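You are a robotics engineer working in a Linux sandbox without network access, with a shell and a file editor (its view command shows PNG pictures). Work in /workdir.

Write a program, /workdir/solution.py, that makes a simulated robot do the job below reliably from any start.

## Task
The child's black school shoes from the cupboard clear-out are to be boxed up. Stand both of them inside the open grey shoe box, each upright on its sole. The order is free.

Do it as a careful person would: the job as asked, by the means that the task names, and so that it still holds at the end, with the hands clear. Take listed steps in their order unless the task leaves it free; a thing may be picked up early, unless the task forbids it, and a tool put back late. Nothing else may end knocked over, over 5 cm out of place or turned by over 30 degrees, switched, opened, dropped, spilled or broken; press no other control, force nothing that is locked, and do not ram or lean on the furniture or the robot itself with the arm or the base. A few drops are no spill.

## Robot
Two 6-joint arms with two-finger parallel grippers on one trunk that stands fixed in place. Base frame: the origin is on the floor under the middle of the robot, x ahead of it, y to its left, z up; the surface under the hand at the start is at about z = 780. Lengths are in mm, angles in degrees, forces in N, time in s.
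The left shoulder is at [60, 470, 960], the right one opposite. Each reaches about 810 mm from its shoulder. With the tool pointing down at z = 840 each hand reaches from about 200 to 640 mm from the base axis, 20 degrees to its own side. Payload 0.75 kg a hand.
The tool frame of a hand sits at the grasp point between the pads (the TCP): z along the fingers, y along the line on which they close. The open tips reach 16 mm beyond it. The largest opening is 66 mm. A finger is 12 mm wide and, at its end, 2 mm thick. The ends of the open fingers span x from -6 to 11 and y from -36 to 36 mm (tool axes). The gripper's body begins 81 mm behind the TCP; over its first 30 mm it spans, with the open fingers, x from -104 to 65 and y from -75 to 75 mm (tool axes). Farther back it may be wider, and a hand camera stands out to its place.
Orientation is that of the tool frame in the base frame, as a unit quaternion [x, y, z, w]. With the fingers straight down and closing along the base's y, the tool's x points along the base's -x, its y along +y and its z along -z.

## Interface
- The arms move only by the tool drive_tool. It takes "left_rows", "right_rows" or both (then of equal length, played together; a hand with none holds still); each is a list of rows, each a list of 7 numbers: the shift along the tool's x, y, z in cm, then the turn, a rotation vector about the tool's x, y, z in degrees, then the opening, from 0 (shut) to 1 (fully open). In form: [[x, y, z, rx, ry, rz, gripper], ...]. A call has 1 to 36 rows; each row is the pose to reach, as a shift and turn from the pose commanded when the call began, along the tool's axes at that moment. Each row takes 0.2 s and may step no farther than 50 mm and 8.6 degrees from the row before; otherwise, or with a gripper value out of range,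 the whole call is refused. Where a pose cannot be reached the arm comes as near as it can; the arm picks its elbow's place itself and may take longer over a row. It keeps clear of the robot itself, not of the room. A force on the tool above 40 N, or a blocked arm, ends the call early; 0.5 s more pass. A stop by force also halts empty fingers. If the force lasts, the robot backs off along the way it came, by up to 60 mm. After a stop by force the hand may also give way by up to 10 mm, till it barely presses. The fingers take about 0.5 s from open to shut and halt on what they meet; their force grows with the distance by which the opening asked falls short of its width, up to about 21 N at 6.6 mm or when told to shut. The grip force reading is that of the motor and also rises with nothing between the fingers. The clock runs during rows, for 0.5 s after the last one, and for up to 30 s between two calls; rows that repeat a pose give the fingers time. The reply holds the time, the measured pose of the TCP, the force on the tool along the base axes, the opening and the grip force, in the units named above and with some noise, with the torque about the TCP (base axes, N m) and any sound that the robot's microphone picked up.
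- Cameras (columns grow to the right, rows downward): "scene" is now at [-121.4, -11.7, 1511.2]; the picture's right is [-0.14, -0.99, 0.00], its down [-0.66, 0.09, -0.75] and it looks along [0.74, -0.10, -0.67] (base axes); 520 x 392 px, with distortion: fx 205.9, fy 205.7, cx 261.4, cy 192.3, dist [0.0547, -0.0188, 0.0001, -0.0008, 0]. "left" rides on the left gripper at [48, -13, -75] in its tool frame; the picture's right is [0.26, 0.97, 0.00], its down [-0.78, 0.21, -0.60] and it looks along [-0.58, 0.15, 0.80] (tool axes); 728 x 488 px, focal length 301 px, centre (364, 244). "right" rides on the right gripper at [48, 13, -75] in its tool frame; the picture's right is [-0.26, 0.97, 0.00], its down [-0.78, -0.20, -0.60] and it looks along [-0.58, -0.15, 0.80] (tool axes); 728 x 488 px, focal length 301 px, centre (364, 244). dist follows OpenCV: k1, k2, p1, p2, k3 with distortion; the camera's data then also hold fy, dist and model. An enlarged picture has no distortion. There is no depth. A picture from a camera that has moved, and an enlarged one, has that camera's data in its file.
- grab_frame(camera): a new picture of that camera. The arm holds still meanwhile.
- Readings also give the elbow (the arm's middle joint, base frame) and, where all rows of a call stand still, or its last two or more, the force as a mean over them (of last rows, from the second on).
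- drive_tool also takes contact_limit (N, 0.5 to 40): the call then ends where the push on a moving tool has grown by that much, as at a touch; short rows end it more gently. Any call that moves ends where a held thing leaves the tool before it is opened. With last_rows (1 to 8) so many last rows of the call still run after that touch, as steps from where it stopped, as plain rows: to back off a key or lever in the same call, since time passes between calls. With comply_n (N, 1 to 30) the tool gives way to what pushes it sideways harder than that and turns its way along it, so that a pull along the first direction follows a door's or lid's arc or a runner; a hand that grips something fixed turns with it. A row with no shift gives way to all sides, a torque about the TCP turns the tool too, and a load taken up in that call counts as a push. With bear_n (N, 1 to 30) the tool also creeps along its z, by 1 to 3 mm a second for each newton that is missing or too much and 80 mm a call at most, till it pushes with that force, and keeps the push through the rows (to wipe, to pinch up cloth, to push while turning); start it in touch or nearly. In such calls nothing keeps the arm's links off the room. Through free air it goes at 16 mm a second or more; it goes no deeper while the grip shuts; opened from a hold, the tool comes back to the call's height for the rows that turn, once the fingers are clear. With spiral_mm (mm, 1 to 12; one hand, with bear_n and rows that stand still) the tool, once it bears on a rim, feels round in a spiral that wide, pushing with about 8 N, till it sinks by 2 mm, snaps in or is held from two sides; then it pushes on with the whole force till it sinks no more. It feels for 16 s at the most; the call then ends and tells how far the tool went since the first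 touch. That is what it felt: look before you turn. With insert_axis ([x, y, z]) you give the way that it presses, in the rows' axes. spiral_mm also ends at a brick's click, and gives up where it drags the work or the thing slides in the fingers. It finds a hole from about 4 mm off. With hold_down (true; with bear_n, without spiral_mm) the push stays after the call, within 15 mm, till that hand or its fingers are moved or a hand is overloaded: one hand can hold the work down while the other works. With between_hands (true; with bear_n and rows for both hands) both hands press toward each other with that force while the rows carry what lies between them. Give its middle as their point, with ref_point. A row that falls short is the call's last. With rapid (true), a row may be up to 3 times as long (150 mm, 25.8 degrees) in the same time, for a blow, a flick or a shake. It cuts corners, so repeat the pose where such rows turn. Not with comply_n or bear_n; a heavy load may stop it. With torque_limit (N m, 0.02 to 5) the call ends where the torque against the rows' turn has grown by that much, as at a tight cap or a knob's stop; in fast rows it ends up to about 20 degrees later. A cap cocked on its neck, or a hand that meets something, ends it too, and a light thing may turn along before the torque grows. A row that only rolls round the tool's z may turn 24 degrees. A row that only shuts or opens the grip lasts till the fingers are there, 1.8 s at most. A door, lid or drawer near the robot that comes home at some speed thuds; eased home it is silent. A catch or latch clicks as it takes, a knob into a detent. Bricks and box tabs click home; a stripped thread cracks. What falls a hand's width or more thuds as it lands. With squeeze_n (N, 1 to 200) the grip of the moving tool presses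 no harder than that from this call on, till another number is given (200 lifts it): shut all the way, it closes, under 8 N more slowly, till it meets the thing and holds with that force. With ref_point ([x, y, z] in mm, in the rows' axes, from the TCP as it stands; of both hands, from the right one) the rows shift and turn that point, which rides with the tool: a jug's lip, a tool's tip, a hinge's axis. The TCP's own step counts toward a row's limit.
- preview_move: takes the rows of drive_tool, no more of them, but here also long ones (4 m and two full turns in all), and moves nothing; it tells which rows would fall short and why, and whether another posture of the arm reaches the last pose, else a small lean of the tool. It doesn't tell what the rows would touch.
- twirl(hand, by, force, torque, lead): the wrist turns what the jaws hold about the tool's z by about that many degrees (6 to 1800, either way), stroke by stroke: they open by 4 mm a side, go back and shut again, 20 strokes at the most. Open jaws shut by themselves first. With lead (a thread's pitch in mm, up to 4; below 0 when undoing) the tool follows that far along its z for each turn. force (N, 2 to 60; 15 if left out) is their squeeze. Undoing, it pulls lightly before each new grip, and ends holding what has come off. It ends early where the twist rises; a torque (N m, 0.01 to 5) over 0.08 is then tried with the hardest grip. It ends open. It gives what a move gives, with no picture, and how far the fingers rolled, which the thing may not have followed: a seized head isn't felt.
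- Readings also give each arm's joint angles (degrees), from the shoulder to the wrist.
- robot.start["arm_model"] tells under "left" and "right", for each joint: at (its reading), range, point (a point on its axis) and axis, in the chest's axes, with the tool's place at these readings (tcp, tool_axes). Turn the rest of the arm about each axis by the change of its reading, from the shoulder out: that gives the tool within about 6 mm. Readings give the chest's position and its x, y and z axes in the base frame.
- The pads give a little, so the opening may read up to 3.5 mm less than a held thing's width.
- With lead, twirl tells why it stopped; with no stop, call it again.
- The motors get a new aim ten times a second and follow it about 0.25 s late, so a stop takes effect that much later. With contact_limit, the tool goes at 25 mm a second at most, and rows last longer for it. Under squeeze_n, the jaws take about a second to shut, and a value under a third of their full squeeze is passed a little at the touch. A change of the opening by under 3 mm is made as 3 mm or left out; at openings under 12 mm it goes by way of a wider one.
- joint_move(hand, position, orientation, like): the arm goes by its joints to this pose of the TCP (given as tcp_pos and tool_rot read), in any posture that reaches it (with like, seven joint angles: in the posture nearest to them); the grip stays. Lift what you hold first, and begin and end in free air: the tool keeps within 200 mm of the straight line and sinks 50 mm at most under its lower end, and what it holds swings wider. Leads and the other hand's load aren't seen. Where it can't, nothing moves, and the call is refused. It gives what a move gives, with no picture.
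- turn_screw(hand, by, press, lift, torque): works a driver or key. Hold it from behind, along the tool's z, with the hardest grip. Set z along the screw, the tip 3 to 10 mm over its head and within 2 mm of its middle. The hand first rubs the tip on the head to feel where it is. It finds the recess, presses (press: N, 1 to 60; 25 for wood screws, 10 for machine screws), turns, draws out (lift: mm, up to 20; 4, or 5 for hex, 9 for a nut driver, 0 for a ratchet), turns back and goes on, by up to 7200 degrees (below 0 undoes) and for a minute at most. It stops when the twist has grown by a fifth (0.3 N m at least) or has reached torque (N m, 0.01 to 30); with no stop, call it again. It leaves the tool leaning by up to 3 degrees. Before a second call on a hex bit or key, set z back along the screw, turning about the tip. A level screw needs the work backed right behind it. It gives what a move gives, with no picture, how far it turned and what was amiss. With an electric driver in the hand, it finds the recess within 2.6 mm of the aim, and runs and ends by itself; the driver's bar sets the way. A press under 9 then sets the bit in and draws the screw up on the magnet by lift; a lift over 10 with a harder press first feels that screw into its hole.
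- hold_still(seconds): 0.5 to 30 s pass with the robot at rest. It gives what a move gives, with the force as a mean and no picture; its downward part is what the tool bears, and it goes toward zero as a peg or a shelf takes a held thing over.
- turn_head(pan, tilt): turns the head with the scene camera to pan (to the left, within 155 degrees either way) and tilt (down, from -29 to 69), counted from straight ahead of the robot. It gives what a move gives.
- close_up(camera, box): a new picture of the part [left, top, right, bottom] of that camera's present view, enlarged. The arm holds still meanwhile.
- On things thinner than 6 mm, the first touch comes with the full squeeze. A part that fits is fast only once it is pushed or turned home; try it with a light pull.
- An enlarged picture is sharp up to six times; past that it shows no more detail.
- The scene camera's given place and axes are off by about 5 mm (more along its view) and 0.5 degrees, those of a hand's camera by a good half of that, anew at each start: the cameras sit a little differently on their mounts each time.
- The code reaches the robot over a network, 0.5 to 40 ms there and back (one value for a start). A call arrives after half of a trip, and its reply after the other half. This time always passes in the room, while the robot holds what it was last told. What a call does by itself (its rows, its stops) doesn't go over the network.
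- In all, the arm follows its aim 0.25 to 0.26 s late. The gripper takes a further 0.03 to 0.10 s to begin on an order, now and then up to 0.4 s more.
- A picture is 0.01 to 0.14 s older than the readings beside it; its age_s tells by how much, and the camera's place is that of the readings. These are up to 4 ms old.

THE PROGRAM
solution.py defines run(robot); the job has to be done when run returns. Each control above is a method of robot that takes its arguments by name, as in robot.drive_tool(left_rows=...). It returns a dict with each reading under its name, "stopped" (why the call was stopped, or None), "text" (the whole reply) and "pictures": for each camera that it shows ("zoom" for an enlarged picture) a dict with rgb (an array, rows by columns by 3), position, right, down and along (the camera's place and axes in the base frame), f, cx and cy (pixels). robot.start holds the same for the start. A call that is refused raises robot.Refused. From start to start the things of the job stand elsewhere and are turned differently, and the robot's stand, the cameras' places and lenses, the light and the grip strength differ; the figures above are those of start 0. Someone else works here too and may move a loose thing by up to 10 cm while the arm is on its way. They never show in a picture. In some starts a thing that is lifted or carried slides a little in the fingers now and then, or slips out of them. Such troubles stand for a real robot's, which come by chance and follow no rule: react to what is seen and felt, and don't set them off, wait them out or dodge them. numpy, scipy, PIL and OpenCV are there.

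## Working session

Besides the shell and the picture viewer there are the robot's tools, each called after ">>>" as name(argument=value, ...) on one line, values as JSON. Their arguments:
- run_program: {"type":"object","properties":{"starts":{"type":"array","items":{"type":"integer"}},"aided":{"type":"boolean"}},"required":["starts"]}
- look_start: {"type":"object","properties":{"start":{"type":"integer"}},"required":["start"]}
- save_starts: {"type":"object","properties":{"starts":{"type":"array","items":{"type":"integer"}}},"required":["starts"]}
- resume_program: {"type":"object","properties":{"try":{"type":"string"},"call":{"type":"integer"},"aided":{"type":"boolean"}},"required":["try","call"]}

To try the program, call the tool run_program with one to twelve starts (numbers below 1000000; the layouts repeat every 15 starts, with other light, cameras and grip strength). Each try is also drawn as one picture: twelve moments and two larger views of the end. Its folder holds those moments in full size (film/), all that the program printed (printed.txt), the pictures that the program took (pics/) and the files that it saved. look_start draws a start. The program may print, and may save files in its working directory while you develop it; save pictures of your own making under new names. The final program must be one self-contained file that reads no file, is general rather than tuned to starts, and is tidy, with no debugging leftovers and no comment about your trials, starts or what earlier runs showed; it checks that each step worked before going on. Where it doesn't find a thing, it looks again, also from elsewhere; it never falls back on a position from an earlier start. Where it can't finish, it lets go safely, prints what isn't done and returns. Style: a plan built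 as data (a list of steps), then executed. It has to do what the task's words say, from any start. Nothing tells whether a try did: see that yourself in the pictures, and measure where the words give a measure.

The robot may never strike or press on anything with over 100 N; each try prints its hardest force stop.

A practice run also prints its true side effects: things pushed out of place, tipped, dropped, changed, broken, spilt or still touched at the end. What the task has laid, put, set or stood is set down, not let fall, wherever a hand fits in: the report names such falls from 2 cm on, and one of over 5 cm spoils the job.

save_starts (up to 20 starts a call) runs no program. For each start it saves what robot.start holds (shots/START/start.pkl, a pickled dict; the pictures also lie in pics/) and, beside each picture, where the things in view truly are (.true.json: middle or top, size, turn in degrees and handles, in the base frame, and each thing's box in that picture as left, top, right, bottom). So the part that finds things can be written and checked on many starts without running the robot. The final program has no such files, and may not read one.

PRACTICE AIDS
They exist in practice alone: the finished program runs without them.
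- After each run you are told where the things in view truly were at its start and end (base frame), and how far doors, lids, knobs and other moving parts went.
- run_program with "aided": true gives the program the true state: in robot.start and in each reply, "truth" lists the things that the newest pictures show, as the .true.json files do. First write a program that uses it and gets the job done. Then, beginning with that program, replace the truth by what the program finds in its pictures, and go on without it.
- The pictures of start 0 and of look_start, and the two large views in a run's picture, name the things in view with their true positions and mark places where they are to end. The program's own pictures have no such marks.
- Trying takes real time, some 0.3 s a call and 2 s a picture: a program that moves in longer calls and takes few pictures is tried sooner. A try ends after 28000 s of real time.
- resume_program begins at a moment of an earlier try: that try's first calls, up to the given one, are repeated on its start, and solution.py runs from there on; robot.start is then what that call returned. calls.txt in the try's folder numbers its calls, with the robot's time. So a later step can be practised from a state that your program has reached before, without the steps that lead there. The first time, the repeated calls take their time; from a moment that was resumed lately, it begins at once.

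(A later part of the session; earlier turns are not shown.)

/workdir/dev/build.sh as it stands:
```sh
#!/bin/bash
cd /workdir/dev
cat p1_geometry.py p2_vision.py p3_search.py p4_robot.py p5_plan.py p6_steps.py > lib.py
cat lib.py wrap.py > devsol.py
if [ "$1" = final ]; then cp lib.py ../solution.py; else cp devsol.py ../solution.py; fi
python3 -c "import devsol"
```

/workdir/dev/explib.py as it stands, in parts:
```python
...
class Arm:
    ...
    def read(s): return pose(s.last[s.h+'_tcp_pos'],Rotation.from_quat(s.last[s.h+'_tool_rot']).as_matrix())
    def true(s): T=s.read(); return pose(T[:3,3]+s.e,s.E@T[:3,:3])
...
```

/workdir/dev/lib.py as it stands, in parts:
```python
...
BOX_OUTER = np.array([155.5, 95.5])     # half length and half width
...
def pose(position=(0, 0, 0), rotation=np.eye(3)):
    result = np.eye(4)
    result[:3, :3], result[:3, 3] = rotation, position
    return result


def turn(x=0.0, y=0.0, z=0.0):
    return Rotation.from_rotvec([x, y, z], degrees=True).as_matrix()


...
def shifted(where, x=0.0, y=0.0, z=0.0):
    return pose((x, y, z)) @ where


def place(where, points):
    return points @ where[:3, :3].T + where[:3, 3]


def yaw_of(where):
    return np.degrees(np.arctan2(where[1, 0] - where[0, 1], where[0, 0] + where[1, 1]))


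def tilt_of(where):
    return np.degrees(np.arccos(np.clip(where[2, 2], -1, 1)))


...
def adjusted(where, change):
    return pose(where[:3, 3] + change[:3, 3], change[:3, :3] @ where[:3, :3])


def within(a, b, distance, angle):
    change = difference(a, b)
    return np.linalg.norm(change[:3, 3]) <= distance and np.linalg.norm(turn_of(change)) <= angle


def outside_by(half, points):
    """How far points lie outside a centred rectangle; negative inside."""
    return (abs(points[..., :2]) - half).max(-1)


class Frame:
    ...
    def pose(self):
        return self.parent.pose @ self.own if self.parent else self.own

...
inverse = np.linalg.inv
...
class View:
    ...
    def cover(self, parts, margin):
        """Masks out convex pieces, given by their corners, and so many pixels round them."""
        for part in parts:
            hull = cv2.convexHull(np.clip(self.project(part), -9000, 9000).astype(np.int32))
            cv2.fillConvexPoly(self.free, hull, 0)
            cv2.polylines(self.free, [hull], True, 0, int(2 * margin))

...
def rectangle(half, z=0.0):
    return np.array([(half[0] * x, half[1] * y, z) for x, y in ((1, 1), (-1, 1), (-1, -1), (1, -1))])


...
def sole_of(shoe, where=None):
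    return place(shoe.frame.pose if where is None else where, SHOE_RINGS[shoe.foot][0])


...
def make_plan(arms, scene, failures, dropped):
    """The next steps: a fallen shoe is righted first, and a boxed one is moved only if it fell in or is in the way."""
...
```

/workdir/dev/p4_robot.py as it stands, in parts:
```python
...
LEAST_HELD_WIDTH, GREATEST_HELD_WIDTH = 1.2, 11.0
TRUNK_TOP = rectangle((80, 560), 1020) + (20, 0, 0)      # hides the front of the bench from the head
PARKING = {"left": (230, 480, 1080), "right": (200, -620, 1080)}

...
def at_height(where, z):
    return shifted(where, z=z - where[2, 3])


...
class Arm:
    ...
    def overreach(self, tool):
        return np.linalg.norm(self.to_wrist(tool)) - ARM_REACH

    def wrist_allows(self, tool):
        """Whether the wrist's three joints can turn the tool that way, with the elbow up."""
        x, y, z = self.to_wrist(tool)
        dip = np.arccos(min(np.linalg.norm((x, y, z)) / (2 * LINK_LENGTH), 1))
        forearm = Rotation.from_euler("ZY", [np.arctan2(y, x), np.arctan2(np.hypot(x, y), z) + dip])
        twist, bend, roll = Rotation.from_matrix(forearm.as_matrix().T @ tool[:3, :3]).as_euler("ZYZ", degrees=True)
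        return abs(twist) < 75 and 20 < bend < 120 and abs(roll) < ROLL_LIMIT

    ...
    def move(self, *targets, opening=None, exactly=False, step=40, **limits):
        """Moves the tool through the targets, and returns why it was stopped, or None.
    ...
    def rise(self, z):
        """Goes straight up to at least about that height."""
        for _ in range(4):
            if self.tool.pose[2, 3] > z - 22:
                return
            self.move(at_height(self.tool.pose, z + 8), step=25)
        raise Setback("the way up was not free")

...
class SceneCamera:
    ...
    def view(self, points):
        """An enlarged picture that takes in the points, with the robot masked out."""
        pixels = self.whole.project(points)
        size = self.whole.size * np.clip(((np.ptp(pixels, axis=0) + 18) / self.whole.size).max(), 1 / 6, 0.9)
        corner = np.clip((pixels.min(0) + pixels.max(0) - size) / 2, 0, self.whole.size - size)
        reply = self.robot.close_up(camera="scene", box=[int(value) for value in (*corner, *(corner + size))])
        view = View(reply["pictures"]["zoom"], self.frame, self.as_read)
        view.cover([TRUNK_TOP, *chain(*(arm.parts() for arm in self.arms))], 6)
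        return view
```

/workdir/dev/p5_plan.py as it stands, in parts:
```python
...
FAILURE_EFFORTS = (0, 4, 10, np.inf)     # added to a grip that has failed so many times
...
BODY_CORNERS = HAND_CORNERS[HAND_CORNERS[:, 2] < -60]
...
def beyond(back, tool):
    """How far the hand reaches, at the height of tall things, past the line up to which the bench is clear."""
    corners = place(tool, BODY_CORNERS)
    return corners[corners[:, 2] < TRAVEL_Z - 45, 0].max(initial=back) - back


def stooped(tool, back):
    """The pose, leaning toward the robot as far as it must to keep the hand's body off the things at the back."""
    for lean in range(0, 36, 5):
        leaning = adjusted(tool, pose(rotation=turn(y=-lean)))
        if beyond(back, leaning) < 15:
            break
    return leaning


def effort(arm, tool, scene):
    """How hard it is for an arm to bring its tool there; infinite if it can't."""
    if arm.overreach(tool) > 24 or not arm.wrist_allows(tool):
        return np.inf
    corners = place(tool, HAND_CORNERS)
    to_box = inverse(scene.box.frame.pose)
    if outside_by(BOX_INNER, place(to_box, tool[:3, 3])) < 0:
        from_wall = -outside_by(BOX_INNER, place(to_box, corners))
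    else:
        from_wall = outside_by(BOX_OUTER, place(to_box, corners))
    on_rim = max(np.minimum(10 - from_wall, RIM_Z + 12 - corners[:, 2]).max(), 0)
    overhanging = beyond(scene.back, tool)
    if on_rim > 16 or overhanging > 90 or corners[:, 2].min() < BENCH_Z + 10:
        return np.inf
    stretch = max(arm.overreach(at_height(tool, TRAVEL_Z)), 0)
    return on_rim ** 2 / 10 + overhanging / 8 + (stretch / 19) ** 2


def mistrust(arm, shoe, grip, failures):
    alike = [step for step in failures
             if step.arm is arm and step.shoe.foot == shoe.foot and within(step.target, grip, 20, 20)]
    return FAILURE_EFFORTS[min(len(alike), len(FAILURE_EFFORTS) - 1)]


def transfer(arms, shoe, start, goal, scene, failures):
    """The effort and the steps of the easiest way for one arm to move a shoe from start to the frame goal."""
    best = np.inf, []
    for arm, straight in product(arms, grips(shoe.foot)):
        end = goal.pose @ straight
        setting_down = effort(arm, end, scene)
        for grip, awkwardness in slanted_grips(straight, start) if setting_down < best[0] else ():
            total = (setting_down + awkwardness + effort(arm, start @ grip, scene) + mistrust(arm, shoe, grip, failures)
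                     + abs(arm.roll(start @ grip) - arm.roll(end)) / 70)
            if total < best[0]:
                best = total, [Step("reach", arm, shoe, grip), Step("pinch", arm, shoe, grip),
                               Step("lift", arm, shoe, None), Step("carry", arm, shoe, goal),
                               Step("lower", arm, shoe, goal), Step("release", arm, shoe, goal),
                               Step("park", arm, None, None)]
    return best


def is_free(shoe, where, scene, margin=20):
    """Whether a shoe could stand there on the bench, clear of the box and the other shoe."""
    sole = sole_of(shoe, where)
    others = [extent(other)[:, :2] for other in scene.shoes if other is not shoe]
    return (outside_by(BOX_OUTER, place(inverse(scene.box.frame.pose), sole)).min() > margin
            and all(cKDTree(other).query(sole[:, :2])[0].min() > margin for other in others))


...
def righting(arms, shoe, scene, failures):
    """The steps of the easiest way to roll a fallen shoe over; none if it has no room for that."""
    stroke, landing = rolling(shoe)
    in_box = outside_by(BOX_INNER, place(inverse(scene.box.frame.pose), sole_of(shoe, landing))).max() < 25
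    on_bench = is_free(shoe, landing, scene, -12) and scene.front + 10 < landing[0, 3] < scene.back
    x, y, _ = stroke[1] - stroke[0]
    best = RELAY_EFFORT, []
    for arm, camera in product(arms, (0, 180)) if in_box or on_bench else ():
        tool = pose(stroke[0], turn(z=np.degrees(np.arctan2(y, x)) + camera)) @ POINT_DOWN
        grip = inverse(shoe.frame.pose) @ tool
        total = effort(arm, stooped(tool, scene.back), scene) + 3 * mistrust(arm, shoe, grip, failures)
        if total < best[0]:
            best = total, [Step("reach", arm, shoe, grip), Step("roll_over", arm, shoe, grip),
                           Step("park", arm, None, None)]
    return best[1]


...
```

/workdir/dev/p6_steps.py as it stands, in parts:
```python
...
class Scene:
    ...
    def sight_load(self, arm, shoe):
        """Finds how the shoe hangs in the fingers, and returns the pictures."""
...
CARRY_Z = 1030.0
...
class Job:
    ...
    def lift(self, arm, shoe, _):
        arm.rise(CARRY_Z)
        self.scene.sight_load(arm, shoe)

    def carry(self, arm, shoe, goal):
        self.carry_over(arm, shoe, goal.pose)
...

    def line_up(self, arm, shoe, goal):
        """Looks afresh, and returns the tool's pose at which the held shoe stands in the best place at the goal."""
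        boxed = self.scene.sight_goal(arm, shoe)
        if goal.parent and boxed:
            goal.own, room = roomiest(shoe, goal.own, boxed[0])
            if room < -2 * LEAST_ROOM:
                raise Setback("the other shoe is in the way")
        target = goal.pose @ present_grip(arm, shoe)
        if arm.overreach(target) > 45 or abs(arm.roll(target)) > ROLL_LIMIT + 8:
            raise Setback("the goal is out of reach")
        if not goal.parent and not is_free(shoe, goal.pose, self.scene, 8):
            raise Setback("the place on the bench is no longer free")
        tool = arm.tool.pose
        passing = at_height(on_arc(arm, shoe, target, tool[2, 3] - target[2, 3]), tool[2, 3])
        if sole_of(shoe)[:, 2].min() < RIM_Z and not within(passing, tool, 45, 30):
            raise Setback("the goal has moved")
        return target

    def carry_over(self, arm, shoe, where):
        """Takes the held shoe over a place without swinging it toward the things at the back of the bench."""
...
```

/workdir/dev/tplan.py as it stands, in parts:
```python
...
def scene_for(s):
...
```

>>> run_program(starts=[5], aided=true)

```text
start 5: the program ran to its end; ended at 7 s after 180 calls; force stops 0; side effects: none; picture: runs/022_start5/film.png
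truly, at the start (base frame, mm): school shoe middle [381.0, 292.0, 815.0], turned -46.0 degrees; shoe box top [325.0, -51.0, 784.0], turned -75.0 degrees; school shoe middle [288.0, -400.0, 815.0], turned -70.0 degrees; shoe box middle [325.0, -51.0, 838.0], turned -75.0 degrees; trainer middle [595.0, -346.0, 836.0], turned 179.0 degrees
truly, at the end (base frame, mm): school shoe middle [381.0, 292.0, 815.0], turned -46.0 degrees; shoe box top [325.0, -51.0, 784.0], turned -75.0 degrees; school shoe middle [288.0, -400.0, 815.0], turned -70.0 degrees
right hand would fall short: row 5 (row 5: the arm would meet the robot's body; short by 28.0 mm and 0.0 degrees; no clear posture reaches the last pose from here)
```

```bash
cd /workdir/dev && ./build.sh; cat ../runs/022_start5/out.txt
```

```text
right y-260 yaw0 lean0 150:r5B28.0(85) 170:r5B28.0(105) 190:ok(125) 210:ok(145) 230:ok(165) 250:ok(185)
right y-260 yaw0 lean15 150:r5B28.0(105) 170:r5B28.0(125) 190:ok(145) 210:ok(165) 230:ok(185) 250:ok(205)
right y-260 yaw90 lean0 150:r5B24.0(73) 170:r5B24.0(93) 190:r5B24.0(113) 210:r5B21.0(133) 230:ok(153) 250:ok(173)
right y-260 yaw90 lean15 150:r5B16.0(97) 170:r5B14.0(117) 190:r5B14.0(137) 210:r5B14.0(157) 230:ok(177) 250:ok(197)
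right y-260 yaw180 lean0 150:r5B27.0(46) 170:r5B27.0(66) 190:ok(86) 210:ok(106) 230:ok(126) 250:ok(146)
right y-260 yaw180 lean15 150:r5B29.0(71) 170:r5B27.0(91) 190:ok(111) 210:ok(131) 230:ok(151) 250:ok(171)
right y-260 yaw-90 lean0 150:r5B24.0(73) 170:r5B24.0(93) 190:r5B24.0(113) 210:r5B21.0(133) 230:ok(153) 250:ok(173)
right y-260 yaw-90 lean15 150:r5B16.0(97) 170:r5B14.0(117) 190:r5B14.0(137) 210:r5B14.0(157) 230:ok(177) 250:ok(197)
right y-450 yaw0 lean0 150:r5B110.0(85) 170:r5B86.0(105) 190:r5B23.0(125) 210:r5B4.0(145) 230:ok(165) 250:ok(185)
right y-450 yaw0 lean15 150:r5B110.0(105) 170:r5B89.0(125) 190:ok(145) 210:ok(165) 230:ok(185) 250:ok(205)
right y-450 yaw90 lean0 150:r5B136.0(73) 170:r5B108.0(93) 190:r5B89.0(113) 210:r5B43.0(133) 230:ok(153) 250:ok(173)
right y-450 yaw90 lean15 150:r5B131.0(97) 170:r5B99.0(117) 190:r5B84.0(137) 210:r5B17.0(157) 230:ok(177) 250:ok(197)
right y-450 yaw180 lean0 roll roll roll roll roll roll
right y-450 yaw180 lean15 roll roll roll roll roll roll
right y-450 yaw-90 lean0 150:r5B136.0(73) 170:r5B108.0(93) 190:r5B89.0(113) 210:r5B43.0(133) 230:ok(153) 250:ok(173)
right y-450 yaw-90 lean15 150:r5B131.0(97) 170:r5B99.0(117) 190:r5B84.0(137) 210:r5B17.0(157) 230:ok(177) 250:ok(197)
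left y100 yaw0 lean0 150:r5B25.0(85) 170:r5B25.0(105) 190:ok(125) 210:ok(145) 230:ok(165) 250:ok(185)
left y100 yaw0 lean15 150:r5B25.0(105) 170:r5B25.0(125) 190:ok(145) 210:ok(165) 230:ok(185) 250:ok(205)
left y100 yaw90 lean0 roll 170:r5B21.0(93) 190:r5B21.0(113) 210:r5B14.0(133) 230:ok(153) 250:ok(173)
left y100 yaw90 lean15 roll 170:r5B11.0(117) 190:r5B11.0(137) 210:r5B10.0(157) 230:ok(177) 250:ok(197)
left y100 yaw180 lean0 150:r4?25.0(46) 170:r4?24.0(66) 190:r4?23.0(86) 210:r4?23.0(106) 230:r4?22.0(126) 250:r4?21.0(146)
left y100 yaw180 lean15 150:r4?23.0(71) 170:r4?23.0(91) 190:r4?23.0(111) 210:r4?21.0(131) 230:r4?20.0(151) 250:r4?20.0(171)
left y100 yaw-90 lean0 150:r5B21.0(73) 170:r5B21.0(93) 190:r5B21.0(113) 210:r5B16.0(133) 230:ok(153) 250:ok(173)
left y100 yaw-90 lean15 150:r5B13.0(97) 170:r5B13.0(117) 190:r5B11.0(137) 210:r5B11.0(157) 230:ok(177) 250:ok(197)
left y320 yaw0 lean0 150:r5B29.0(85) 170:r5B29.0(105) 190:ok(125) 210:ok(145) 230:ok(165) 250:ok(185)
left y320 yaw0 lean15 150:r5B29.0(105) 170:r5B29.0(125) 190:ok(145) 210:ok(165) 230:ok(185) 250:ok(205)
left y320 yaw90 lean0 150:r5B26.0(73) 170:r5B26.0(93) 190:r5B24.0(113) 210:r5B21.0(133) 230:ok(153) 250:ok(173)
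left y320 yaw90 lean15 150:r5B16.0(97) 170:r5B16.0(117) 190:r5B16.0(137) 210:r5B14.0(157) 230:ok(177) 250:ok(197)
left y320 yaw180 lean0 150:r4?12.0(46) 170:r4?9.0(66) 190:r4?8.0(86) 210:r4?7.0(106) 230:r4?8.0(126) 250:r4?6.0(146)
left y320 yaw180 lean15 150:r4?10.0(71) 170:r4?9.0(91) 190:r4?7.0(111) 210:r4?7.0(131) 230:r4?6.0(151) 250:r4?6.0(171)
left y320 yaw-90 lean0 150:r5B26.0(73) 170:r5B26.0(93) 190:r5B24.0(113) 210:r5B21.0(133) 230:ok(153) 250:ok(173)
left y320 yaw-90 lean15 150:r5B16.0(97) 170:r5B16.0(117) 190:r5B16.0(137) 210:r5B14.0(157) 230:ok(177) 250:ok(197)
```

```bash
cd /workdir/dev && cat > t.py <<'E'
from tplan import *
for s in range(15):
    sc,arms=scene_for(s)
    T=json.load(open(f'/workdir/shots/{s}/pics/000_scene.true.json')); T=T if isinstance(T,list) else T['things']
    k=[t for t in T if 'keep' in t['name'] or 'charity' in t['name']]
    front=(k[0].get('centre') or k[0]['top'])[0]-220-345 if k else 0
    plan=make_plan(arms,sc,[],set())
    o=[]
    for st in plan:
        if st.action=='reach' :
            P=st.shoe.frame.pose; land=place(P,np.array([-115,0,0]))
            inbox=outside_by(BOX_OUTER,place(inverse(sc.box.frame.pose),sole_of(st.shoe,P@pose((-115,0,0))))).min()
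            o.append(f"{st.arm.hand[0]} at {P[0,3]:.0f},{P[1,3]:.0f} yaw {yaw_of(P):.0f} land x {land[0]:.0f} (edge+{land[0]-front:.0f}) box {inbox:.0f} wall y {st.target[1,3]:.0f} tcpx {(P@st.target)[0,3]:.0f}")
    print(s,'front',round(front),' | '.join(o))
E
python3 t.py
```

```text
0 front 0 r at 350,-331 yaw 150 land x 450 (edge+450) box 117 wall y -24 tcpx 401 | l at 385,275 yaw 169 land x 498 (edge+498) box 107 wall y -26 tcpx 434
1 front 0 r at 435,-348 yaw 90 land x 435 (edge+435) box 256 wall y 26 tcpx 408 | l at 422,288 yaw -54 land x 354 (edge+354) box 205 wall y -26 tcpx 374
2 front 225 l at 396,269 yaw -115 land x 445 (edge+220) box 321 wall y 24 tcpx 436 | r at 396,269 yaw -115 land x 445 (edge+220) box 321 wall y -26 tcpx 391 | r at 341,-446 yaw -160 land x 449 (edge+224) box 122 wall y -24 tcpx 375
3 front 275 l at 534,212 yaw 95 land x 544 (edge+269) box -33 wall y 24 tcpx 515 | r at 383,-509 yaw -75 land x 353 (edge+78) box 158 wall y -24 tcpx 349
4 front 175 l at 360,220 yaw -98 land x 376 (edge+201) box 144 wall y -26 tcpx 340 | r at 314,-428 yaw -137 land x 398 (edge+223) box 45 wall y -24 tcpx 331
5 front 0 r at 288,-400 yaw -70 land x 249 (edge+249) box 11 wall y -24 tcpx 251 | l at 381,292 yaw -46 land x 301 (edge+301) box 170 wall y 24 tcpx 367
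6 front 0 l at 413,329 yaw 178 land x 528 (edge+528) box 28 wall y 24 tcpx 457 | r at 387,-311 yaw 122 land x 448 (edge+448) box 236 wall y 26 tcpx 388
7 front 0 l at 431,262 yaw 76 land x 403 (edge+403) box 97 wall y 24 tcpx 397 | r at 431,262 yaw 76 land x 403 (edge+403) box 97 wall y 24 tcpx 397 | r at 353,-431 yaw 97 land x 367 (edge+367) box 196 wall y 26 tcpx 332
8 front 0 r at 464,-417 yaw -111 land x 505 (edge+505) box 179 wall y 26 tcpx 505 | l at 488,313 yaw -81 land x 470 (edge+470) box 168 wall y -26 tcpx 455
9 front 0 l at 345,307 yaw -21 land x 238 (edge+238) box 84 wall y -26 tcpx 293 | r at 360,-391 yaw 151 land x 461 (edge+461) box 218 wall y 26 tcpx 387
10 front 225 l at 438,248 yaw 34 land x 343 (edge+118) box 76 wall y -26 tcpx 416 | r at 401,-415 yaw 122 land x 462 (edge+237) box 146 wall y -24 tcpx 445
11 front 225 l at 422,330 yaw -44 land x 339 (edge+114) box 166 wall y -26 tcpx 371 | r at 333,-382 yaw 51 land x 261 (edge+36) box 202 wall y -24 tcpx 323
12 front 0 l at 336,286 yaw -15 land x 225 (edge+225) box 199 wall y -26 tcpx 286 | r at 280,-410 yaw -84 land x 268 (edge+268) box 10 wall y -24 tcpx 252
13 front 0 l at 438,297 yaw -10 land x 325 (edge+325) box 147 wall y 24 tcpx 398 | r at 314,-415 yaw 100 land x 334 (edge+334) box 235 wall y 26 tcpx 296
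14 front 225 l at 386,205 yaw -124 land x 450 (edge+225) box 173 wall y 24 tcpx 431 | r at 355,-424 yaw 64 land x 305 (edge+80) box 270 wall y -24 tcpx 356
```

```bash
cd /workdir/dev && cat > slips.py <<'E'
import re,glob,numpy as np
for f in sorted(glob.glob('../runs/*/out.txt')):
    L=open(f).read().split('\n')
    for i,l in enumerate(L):
        if 'left the tool' in l and 'lift' in l:
            # belief before
            b=[x for x in L[:i] if 'belief' in x][-1]
            g=[x for x in L[:i] if x.startswith('== pinch')][-1]
            foot=b.split()[1]
            nxt=[x for x in L[i:] if x.startswith('== plan')]
            if not nxt: continue
            j=i+[k for k,x in enumerate(L[i:]) if x.startswith('== plan')][0]
            a=[x for x in L[j:j+60] if 'belief '+foot+' ' in x]
            num=lambda s:[float(v) for v in re.findall(r'-?\d+\.?\d*',s)]
            if not a: print(f,'lost'); continue
            B,A=num(b)[1:6],num(a[0])[1:6]
            c,s=np.cos(np.radians(B[3])),np.sin(np.radians(B[3]))
            d=np.array(A[:2])-B[:2]
            z=num(l.split('[')[1].split(']')[0])[2]
            print(f.split('/')[2],foot,'z',z,'grip',g[9:60],'along %.0f across %.0f dyaw %.0f tilt %.0f'%(d@[c,s],d@[-s,c],(A[3]-B[3]+180)%360-180,A[4]))
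E
python3 slips.py
```

```text
009_start14 -1 z 1000.5 grip right -1 [-45.  -23.5  50. ] yaw 2.0 tilt 0.0 along -80 across -5 dyaw -2 tilt 0
009_start3 -1 z 1017.7 grip right -1 [-45.  -23.5  50. ] yaw -178.0 tilt 0.0 along -92 across -35 dyaw 7 tilt 0
009_start9 1 z 994.6 grip left 1 [-45.  -26.5  50. ] yaw 177.0 tilt 0.0 along -78 across -15 dyaw 3 tilt 0
009_start9 -1 z 1030.1 grip right -1 [-45.   26.5  50. ] yaw -177.0 tilt 0.0 along -93 across 18 dyaw 4 tilt 0
011_start2 -1 z 915.9 grip right -1 [-25.  -23.5  38. ] yaw -178.0 tilt 0.0 along -0 across -11 dyaw -1 tilt 0
011_start3 -1 z 995.9 grip right -1 [-25.  -23.5  38. ] yaw 2.0 tilt 0.0 along -70 across -42 dyaw 1 tilt 0
014_start25 1 z 928.1 grip left 1 [-45.  -26.5  43. ] yaw 177.0 tilt 0.0 along -16 across 13 dyaw 4 tilt 0
014_start25 1 z 930.9 grip left 1 [-45.  -26.5  43. ] yaw 177.0 tilt 0.0 along -19 across 7 dyaw 3 tilt 0
014_start27 1 z 984.6 grip left 1 [-45.  -26.5  43. ] yaw 177.0 tilt 0.0 along -53 across -12 dyaw -4 tilt 0
016_start50 -1 z 1033.5 grip right -1 [-45.  -23.5  43. ] yaw 2.0 tilt 0.0 along -138 across -19 dyaw -127 tilt 174
016_start51 -1 z 932.1 grip right -1 [-45.   26.5  43. ] yaw -177.0 tilt 0.0 along -17 across 3 dyaw 1 tilt 0
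018_start50 1 z 983.3 grip right 1 [-45.   23.5  43. ] yaw 178.0 tilt 0.0 along -30 across 27 dyaw -15 tilt 0
018_start50 1 z 970.3 grip left 1 [-45.  -26.5  43. ] yaw 177.0 tilt 0.0 along -27 across -11 dyaw -2 tilt 0
018_start50 -1 z 998.1 grip right -1 [-45.   26.5  43. ] yaw -177.0 tilt 0.0 along -72 across 30 dyaw -6 tilt 0
```

```bash
cd /workdir/dev && python3 - <<'E'
def sub(f,a,b):
    s=open(f).read(); assert s.count(a)==1,(f,a,s.count(a)); open(f,'w').write(s.replace(a,b))
sub('p4_robot.py','''TRUNK_TOP = rectangle((80, 560), 1020) + (20, 0, 0)      # hides the front of the bench from the head
''','''TRUNK_FRONT, TRUNK_Z = 150.0, 935.0                       # below that height the hand must stay ahead of this
TRUNK_MASK = rectangle((80, 560), 1020) + (20, 0, 0)      # what the trunk hides from the head
''')
sub('p4_robot.py','view.cover([TRUNK_TOP,','view.cover([TRUNK_MASK,')
sub('p5_plan.py','''def stooped(tool, back):
    """The pose, leaning toward the robot as far as it must to keep the hand's body off the things at the back."""
    for lean in range(0, 36, 5):
        leaning = adjusted(tool, pose(rotation=turn(y=-lean)))
        if beyond(back, leaning) < 15:
            break
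    return leaning
''','''def meets_trunk(tool):
    corners = place(tool, BODY_CORNERS)
    return corners[corners[:, 2] < TRUNK_Z, 0].min(initial=np.inf) < TRUNK_FRONT


def stooped(tool, back):
    """The pose, leaning as far as it must to keep the hand's body off the trunk and the things at the back."""
    way = 1 if meets_trunk(tool) else -1
    for lean in range(0, 36, 5):
        leaning = adjusted(tool, pose(rotation=turn(y=way * lean)))
        if beyond(back, leaning) < 15 and not meets_trunk(leaning):
            break
    return leaning
''')
sub('p5_plan.py','''    if arm.overreach(tool) > 24 or not arm.wrist_allows(tool):''','''    if arm.overreach(tool) > 24 or meets_trunk(tool) or not arm.wrist_allows(tool):''')
sub('p5_plan.py','''    if on_rim > 16 or overhanging > 90 or corners''','''    if on_rim > 16 or overhanging > 40 or corners''')
sub('p5_plan.py','''def mistrust(arm, shoe, grip, failures):
    alike = [step for step in failures
             if step.arm is arm and step.shoe.foot == shoe.foot and within(step.target, grip, 20, 20)]
    return FAILURE_EFFORTS[min(len(alike), len(FAILURE_EFFORTS) - 1)]
''','''def reaching(arm, shoe, where, grip, scene, failures):
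    """The effort of bringing the tool to a grip on a shoe that is there; it grows each time that this grip fails."""
    tool = stooped(where @ grip, scene.back)
    failed = sum(step.arm is arm and step.shoe.foot == shoe.foot and within(step.target, grip, 20, 20)
                 for step in failures)
    return (effort(arm, tool, scene) + tilt_of(inverse(tool) @ where @ grip) / 4
            + FAILURE_EFFORTS[min(failed, len(FAILURE_EFFORTS) - 1)])
''')
sub('p5_plan.py','''            total = (setting_down + awkwardness + effort(arm, start @ grip, scene) + mistrust(arm, shoe, grip, failures)
''','''            total = (reaching(arm, shoe, start, grip, scene, failures) + awkwardness + setting_down
''')
sub('p5_plan.py','''        total = effort(arm, stooped(tool, scene.back), scene) + 3 * mistrust(arm, shoe, grip, failures)
''','''        total = reaching(arm, shoe, shoe.frame.pose, grip, scene, failures)
''')
sub('p6_steps.py','''        arm.rise(CARRY_Z)
        self.scene.sight_load(arm, shoe)

    def carry(''','''        tool = arm.tool.pose
        top = shifted(at_height(tool, CARRY_Z + 8), x=self.room_inward(shoe, tool))
        arm.move(shifted(tool, z=40), top, step=25)
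        arm.rise(CARRY_Z)
        self.scene.sight_load(arm, shoe)

    def carry(''')
sub('p6_steps.py','''    def line_up(self, arm, shoe, goal):
''','''    def room_inward(self, shoe, tool):
        """How far a shoe can go toward the middle of the bench as it rises, away from the edge or the things behind."""
        scene = self.scene
        for shift in np.linspace(np.clip((scene.front + scene.back) / 2 - tool[0, 3], -80, 80), 0, 9):
            where = shifted(self.origin, x=shift)
            clear_behind = shift < 0 or sole_of(shoe, where)[:, 0].max() < scene.back
            if clear_behind and is_free(shoe, where, scene) and is_free(shoe, self.origin, scene):
                return shift
        return 0.0

    def line_up(self, arm, shoe, goal):
''')
E
./build.sh && python3 tplan.py
```

```text
0 529 r-1 lean 0 over -5 rim 0 bey 0 | l+1 lean 0 over -51 rim 3 bey 0 2.3s
1 591 r-1 lean 0 over -9 rim 0 bey 0 | l+1 lean 0 over -37 rim 0 bey 0 0.1s
2 554 l+1 lean 0 over -107 rim -99 bey 0 | r+1 lean 0 over -117 rim 0 bey 0 | r-1 lean 0 over -121 rim 0 bey 0 8.6s
3 586 l+1 lean 0 over 1 rim 0 bey 0 | r-1 lean 0 over -11 rim 0 bey 0 5.4s
4 433 l+1 lean 0 over -73 rim 3 bey 0 | r-1 lean 0 over -70 rim 0 bey 5 0.9s
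5 467 r-1 lean 0 over -59 rim 0 bey 0 | l+1 lean 0 over -67 rim 0 bey 0 0.1s
6 516 l+1 lean 0 over -54 rim 0 bey 0 | r-1 lean 0 over -34 rim 3 bey 0 2.1s
7 593 l+1 lean 0 over -75 rim -99 bey 0 | r+1 lean 0 over -104 rim 0 bey 0 | r-1 lean 0 over -63 rim 0 bey 0 4.0s
8 603 r-1 lean 0 over -2 rim 0 bey 0 | l+1 lean 0 over -40 rim 0 bey 0 6.1s
9 539 l+1 lean 0 over -18 rim 0 bey 0 | r-1 lean 0 over -55 rim 0 bey 0 0.1s
10 526 l+1 lean 0 over -14 rim 3 bey 0 | r-1 lean 0 over -85 rim 0 bey 0 3.6s
11 509 l+1 lean 0 over -16 rim 0 bey 0 | r-1 lean 0 over -40 rim 0 bey 0 0.1s
12 500 l+1 lean 0 over -28 rim 3 bey 0 | r-1 lean 0 over -45 rim 0 bey 0 3.6s
13 540 l+1 lean 0 over 14 rim 0 bey 0 | r-1 lean 0 over -30 rim 0 bey 0 1.7s
14 550 l+1 lean 0 over -20 rim 0 bey 0 | r-1 lean 0 over -44 rim 0 bey 0 0.1s
```

>>> run_program(starts=[50,9,14,3,27,32,33,34,35,36,37,38], aided=true)

```text
start 50: the program ran to its end; ended at 105 s after 106 calls; force stops 0; side effects: none; picture: runs/023_start50/film.png
truly, at the start (base frame, mm): school shoe middle [381.0, 293.0, 815.0], turned -46.0 degrees; shoe box top [325.0, -51.0, 784.0], turned -75.0 degrees; school shoe middle [288.0, -400.0, 815.0], turned -70.0 degrees; trainer middle [595.0, -346.0, 836.0], turned 179.0 degrees; shoe box middle [325.0, -51.0, 838.0], turned -75.0 degrees; trainer middle [595.0, -459.0, 836.0], turned -178.0 degrees; smooth leather loafer middle [600.0, -591.0, 823.0], turned 179.0 degrees; keep box middle [740.0, -115.0, 865.0], turned -90.0 degrees
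truly, at the end (base frame, mm): school shoe middle [295.0, -13.0, 819.0], turned -95.0 degrees; school shoe middle [378.0, -78.0, 819.0], turned -84.0 degrees
Both shoes stand in the box.

start 9: the program ran to its end; ended at 115 s after 123 calls; force stops 0; side effects: none; picture: runs/023_start9/film.png
truly, at the start (base frame, mm): school shoe middle [345.0, 307.0, 815.0], turned -21.0 degrees; shoe box top [407.0, 14.0, 784.0], turned -105.0 degrees; school shoe middle [360.0, -391.0, 815.0], turned 151.0 degrees; shoe box middle [407.0, 14.0, 838.0], turned -105.0 degrees; trainer middle [645.0, -296.0, 836.0], turned 179.0 degrees
truly, at the end (base frame, mm): school shoe middle [380.0, 75.0, 819.0], turned 71.0 degrees; shoe box top [425.0, 26.0, 784.0], turned -103.0 degrees; school shoe middle [453.0, -29.0, 819.0], turned 79.0 degrees
Setback: the shoe is not where it should be
Both shoes stand in the box.

start 14: the program ran to its end; ended at 119 s after 111 calls; force stops 0; side effects: none; picture: runs/023_start14/film.png
truly, at the start (base frame, mm): school shoe middle [386.0, 205.0, 815.0], turned -124.0 degrees; shoe box top [374.0, -62.0, 784.0], turned -16.0 degrees; school shoe middle [355.0, -424.0, 815.0], turned 64.0 degrees; shoe box middle [374.0, -62.0, 838.0], turned -16.0 degrees; trainer middle [645.0, -396.0, 836.0], turned 179.0 degrees; trainer middle [645.0, -509.0, 836.0], turned -178.0 degrees; keep box middle [790.0, -165.0, 865.0], turned -90.0 degrees
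truly, at the end (base frame, mm): school shoe middle [323.0, -86.0, 819.0], turned -36.0 degrees; school shoe middle [427.0, -51.0, 819.0], turned -22.0 degrees
Both shoes stand in the box.

start 3: the program ran to its end; ended at 118 s after 113 calls; force stops 0; side effects: none; picture: runs/023_start3/film.png
truly, at the start (base frame, mm): school shoe middle [534.0, 212.0, 815.0], turned 95.0 degrees; shoe box top [420.0, -52.0, 784.0], turned -7.0 degrees; school shoe middle [383.0, -509.0, 815.0], turned -75.0 degrees; shoe box middle [420.0, -52.0, 838.0], turned -7.0 degrees; trainer middle [695.0, -396.0, 836.0], turned 179.0 degrees; trainer middle [695.0, -509.0, 836.0], turned -178.0 degrees; keep box middle [840.0, -165.0, 865.0], turned -90.0 degrees; smooth leather loafer middle [700.0, -641.0, 823.0], turned 179.0 degrees
truly, at the end (base frame, mm): school shoe middle [389.0, -79.0, 819.0], turned -26.0 degrees; school shoe middle [468.0, -27.0, 819.0], turned -14.0 degrees
Both shoes stand in the box.

start 27: the program ran to its end; ended at 148 s after 114 calls; force stops 0; side effects: school shoe l tipped; shoe box was pushed out of place; school shoe l was dropped, not set down; school shoe was let fall 13 cm into its place; picture: runs/023_start27/film.png
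truly, at the start (base frame, mm): school shoe middle [336.0, 286.0, 815.0], turned -15.0 degrees; shoe box top [396.0, -86.0, 784.0], turned 93.0 degrees; school shoe middle [280.0, -410.0, 815.0], turned -84.0 degrees; shoe box middle [396.0, -86.0, 838.0], turned 93.0 degrees; trainer middle [645.0, -396.0, 836.0], turned 179.0 degrees; trainer middle [645.0, -509.0, 836.0], turned -178.0 degrees; smooth leather loafer middle [650.0, -641.0, 823.0], turned 179.0 degrees; keep box middle [790.0, -165.0, 865.0], turned -90.0 degrees
truly, at the end (base frame, mm): school shoe middle [351.0, -114.0, 819.0], turned -109.0 degrees; school shoe middle [436.0, -188.0, 821.0], turned -86.0 degrees
Setback: the shoe is not where it should be
Setback: the goal has moved
Not done: 1 of the two shoes not seen standing in the box.

start 32: the program ran to its end; ended at 155 s after 150 calls; force stops 0; side effects: none; picture: runs/023_start32/film.png
truly, at the start (base frame, mm): school shoe middle [396.0, 269.0, 815.0], turned -115.0 degrees; shoe box top [388.0, -149.0, 784.0], turned -173.0 degrees; school shoe middle [341.0, -446.0, 815.0], turned -160.0 degrees; shoe box middle [388.0, -149.0, 838.0], turned -173.0 degrees; trainer middle [645.0, -396.0, 836.0], turned 179.0 degrees; trainer middle [645.0, -509.0, 836.0], turned -178.0 degrees
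truly, at the end (base frame, mm): school shoe middle [416.0, -104.0, 819.0], turned 0.0 degrees; shoe box top [388.0, -150.0, 784.0], turned -173.0 degrees; school shoe middle [359.0, -188.0, 819.0], turned 179.0 degrees
Both shoes stand in the box.

start 33: the program ran to its end; ended at 138 s after 127 calls; force stops 0; side effects: none; picture: runs/023_start33/film.png
truly, at the start (base frame, mm): school shoe middle [534.0, 212.0, 815.0], turned 95.0 degrees; shoe box top [420.0, -52.0, 784.0], turned -7.0 degrees; school shoe middle [383.0, -509.0, 815.0], turned -75.0 degrees; shoe box middle [420.0, -52.0, 838.0], turned -7.0 degrees; trainer middle [695.0, -396.0, 836.0], turned 179.0 degrees
truly, at the end (base frame, mm): school shoe middle [372.0, -80.0, 819.0], turned -23.0 degrees; school shoe middle [456.0, -26.0, 819.0], turned -9.0 degrees
Setback: the shoe is not where it should be
Both shoes stand in the box.

start 34: the program ran to its end; ended at 109 s after 107 calls; force stops 0; side effects: none; picture: runs/023_start34/film.png
truly, at the start (base frame, mm): school shoe middle [360.0, 220.0, 815.0], turned -98.0 degrees; shoe box top [335.0, -68.0, 784.0], turned 89.0 degrees; school shoe middle [314.0, -428.0, 815.0], turned -137.0 degrees; shoe box middle [335.0, -68.0, 838.0], turned 89.0 degrees; trainer middle [595.0, -346.0, 836.0], turned 179.0 degrees; trainer middle [595.0, -459.0, 836.0], turned -178.0 degrees; keep box middle [740.0, -115.0, 865.0], turned -90.0 degrees; smooth leather loafer middle [600.0, -591.0, 823.0], turned 179.0 degrees
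truly, at the end (base frame, mm): school shoe middle [307.0, -30.0, 819.0], turned -109.0 degrees; school shoe middle [375.0, -105.0, 819.0], turned -97.0 degrees
Both shoes stand in the box.

start 35: the program ran to its end; ended at 108 s after 111 calls; force stops 0; side effects: none; picture: runs/023_start35/film.png
truly, at the start (base frame, mm): school shoe middle [381.0, 292.0, 815.0], turned -46.0 degrees; shoe box top [325.0, -51.0, 784.0], turned -75.0 degrees; school shoe middle [288.0, -400.0, 815.0], turned -70.0 degrees; shoe box middle [325.0, -51.0, 838.0], turned -75.0 degrees; trainer middle [595.0, -346.0, 836.0], turned 179.0 degrees; trainer middle [595.0, -459.0, 836.0], turned -178.0 degrees; keep box middle [740.0, -115.0, 865.0], turned -90.0 degrees; smooth leather loafer middle [600.0, -591.0, 823.0], turned 179.0 degrees; charity box middle [740.0, 220.0, 865.0], turned -90.0 degrees
truly, at the end (base frame, mm): school shoe middle [291.0, -16.0, 819.0], turned -93.0 degrees; school shoe middle [376.0, -79.0, 819.0], turned -83.0 degrees
Both shoes stand in the box.

start 36: the program ran to its end; ended at 118 s after 109 calls; force stops 0; side effects: none; picture: runs/023_start36/film.png
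truly, at the start (base frame, mm): school shoe middle [413.0, 329.0, 815.0], turned 178.0 degrees; shoe box top [382.0, 80.0, 784.0], turned 102.0 degrees; school shoe middle [387.0, -311.0, 815.0], turned 122.0 degrees; shoe box middle [382.0, 80.0, 838.0], turned 102.0 degrees
truly, at the end (base frame, mm): school shoe middle [408.0, 129.0, 819.0], turned 109.0 degrees; shoe box top [381.0, 79.0, 784.0], turned 102.0 degrees; school shoe middle [366.0, 32.0, 819.0], turned 119.0 degrees
Both shoes stand in the box.

start 37: the program ran to its end; ended at 297 s after 285 calls; force stops 0; side effects: none; picture: runs/023_start37/film.png
truly, at the start (base frame, mm): school shoe middle [431.0, 262.0, 815.0], turned 76.0 degrees; shoe box top [426.0, -139.0, 784.0], turned -172.0 degrees; school shoe middle [353.0, -431.0, 815.0], turned 97.0 degrees; shoe box middle [426.0, -139.0, 838.0], turned -172.0 degrees; trainer middle [695.0, -396.0, 836.0], turned 179.0 degrees; trainer middle [695.0, -509.0, 836.0], turned -178.0 degrees; smooth leather loafer middle [700.0, -641.0, 823.0], turned 179.0 degrees
truly, at the end (base frame, mm): school shoe middle [466.0, -170.0, 819.0], turned 16.0 degrees; school shoe middle [387.0, -103.0, 819.0], turned -164.0 degrees
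Setback: the shoe slipped out of the fingers
Setback: the shoe is not where it should be
Setback: the shoe slipped out of the fingers
Setback: the shoe slipped out of the fingers
Both shoes stand in the box.

start 38: the program ran to its end; ended at 168 s after 162 calls; force stops 0; side effects: none; picture: runs/023_start38/film.png
truly, at the start (base frame, mm): school shoe middle [488.0, 313.0, 815.0], turned -81.0 degrees; shoe box top [436.0, 52.0, 784.0], turned -172.0 degrees; school shoe middle [464.0, -417.0, 815.0], turned -111.0 degrees; shoe box middle [436.0, 52.0, 838.0], turned -172.0 degrees; trainer middle [695.0, -296.0, 836.0], turned 179.0 degrees; trainer middle [695.0, -409.0, 836.0], turned -178.0 degrees
truly, at the end (base frame, mm): school shoe middle [498.0, 30.0, 819.0], turned 19.0 degrees; shoe box top [446.0, 59.0, 784.0], turned -171.0 degrees; school shoe middle [402.0, 77.0, 819.0], turned 25.0 degrees
Setback: the way down was not free
Setback: the shoe slipped out of the fingers
Both shoes stand in the box.
```

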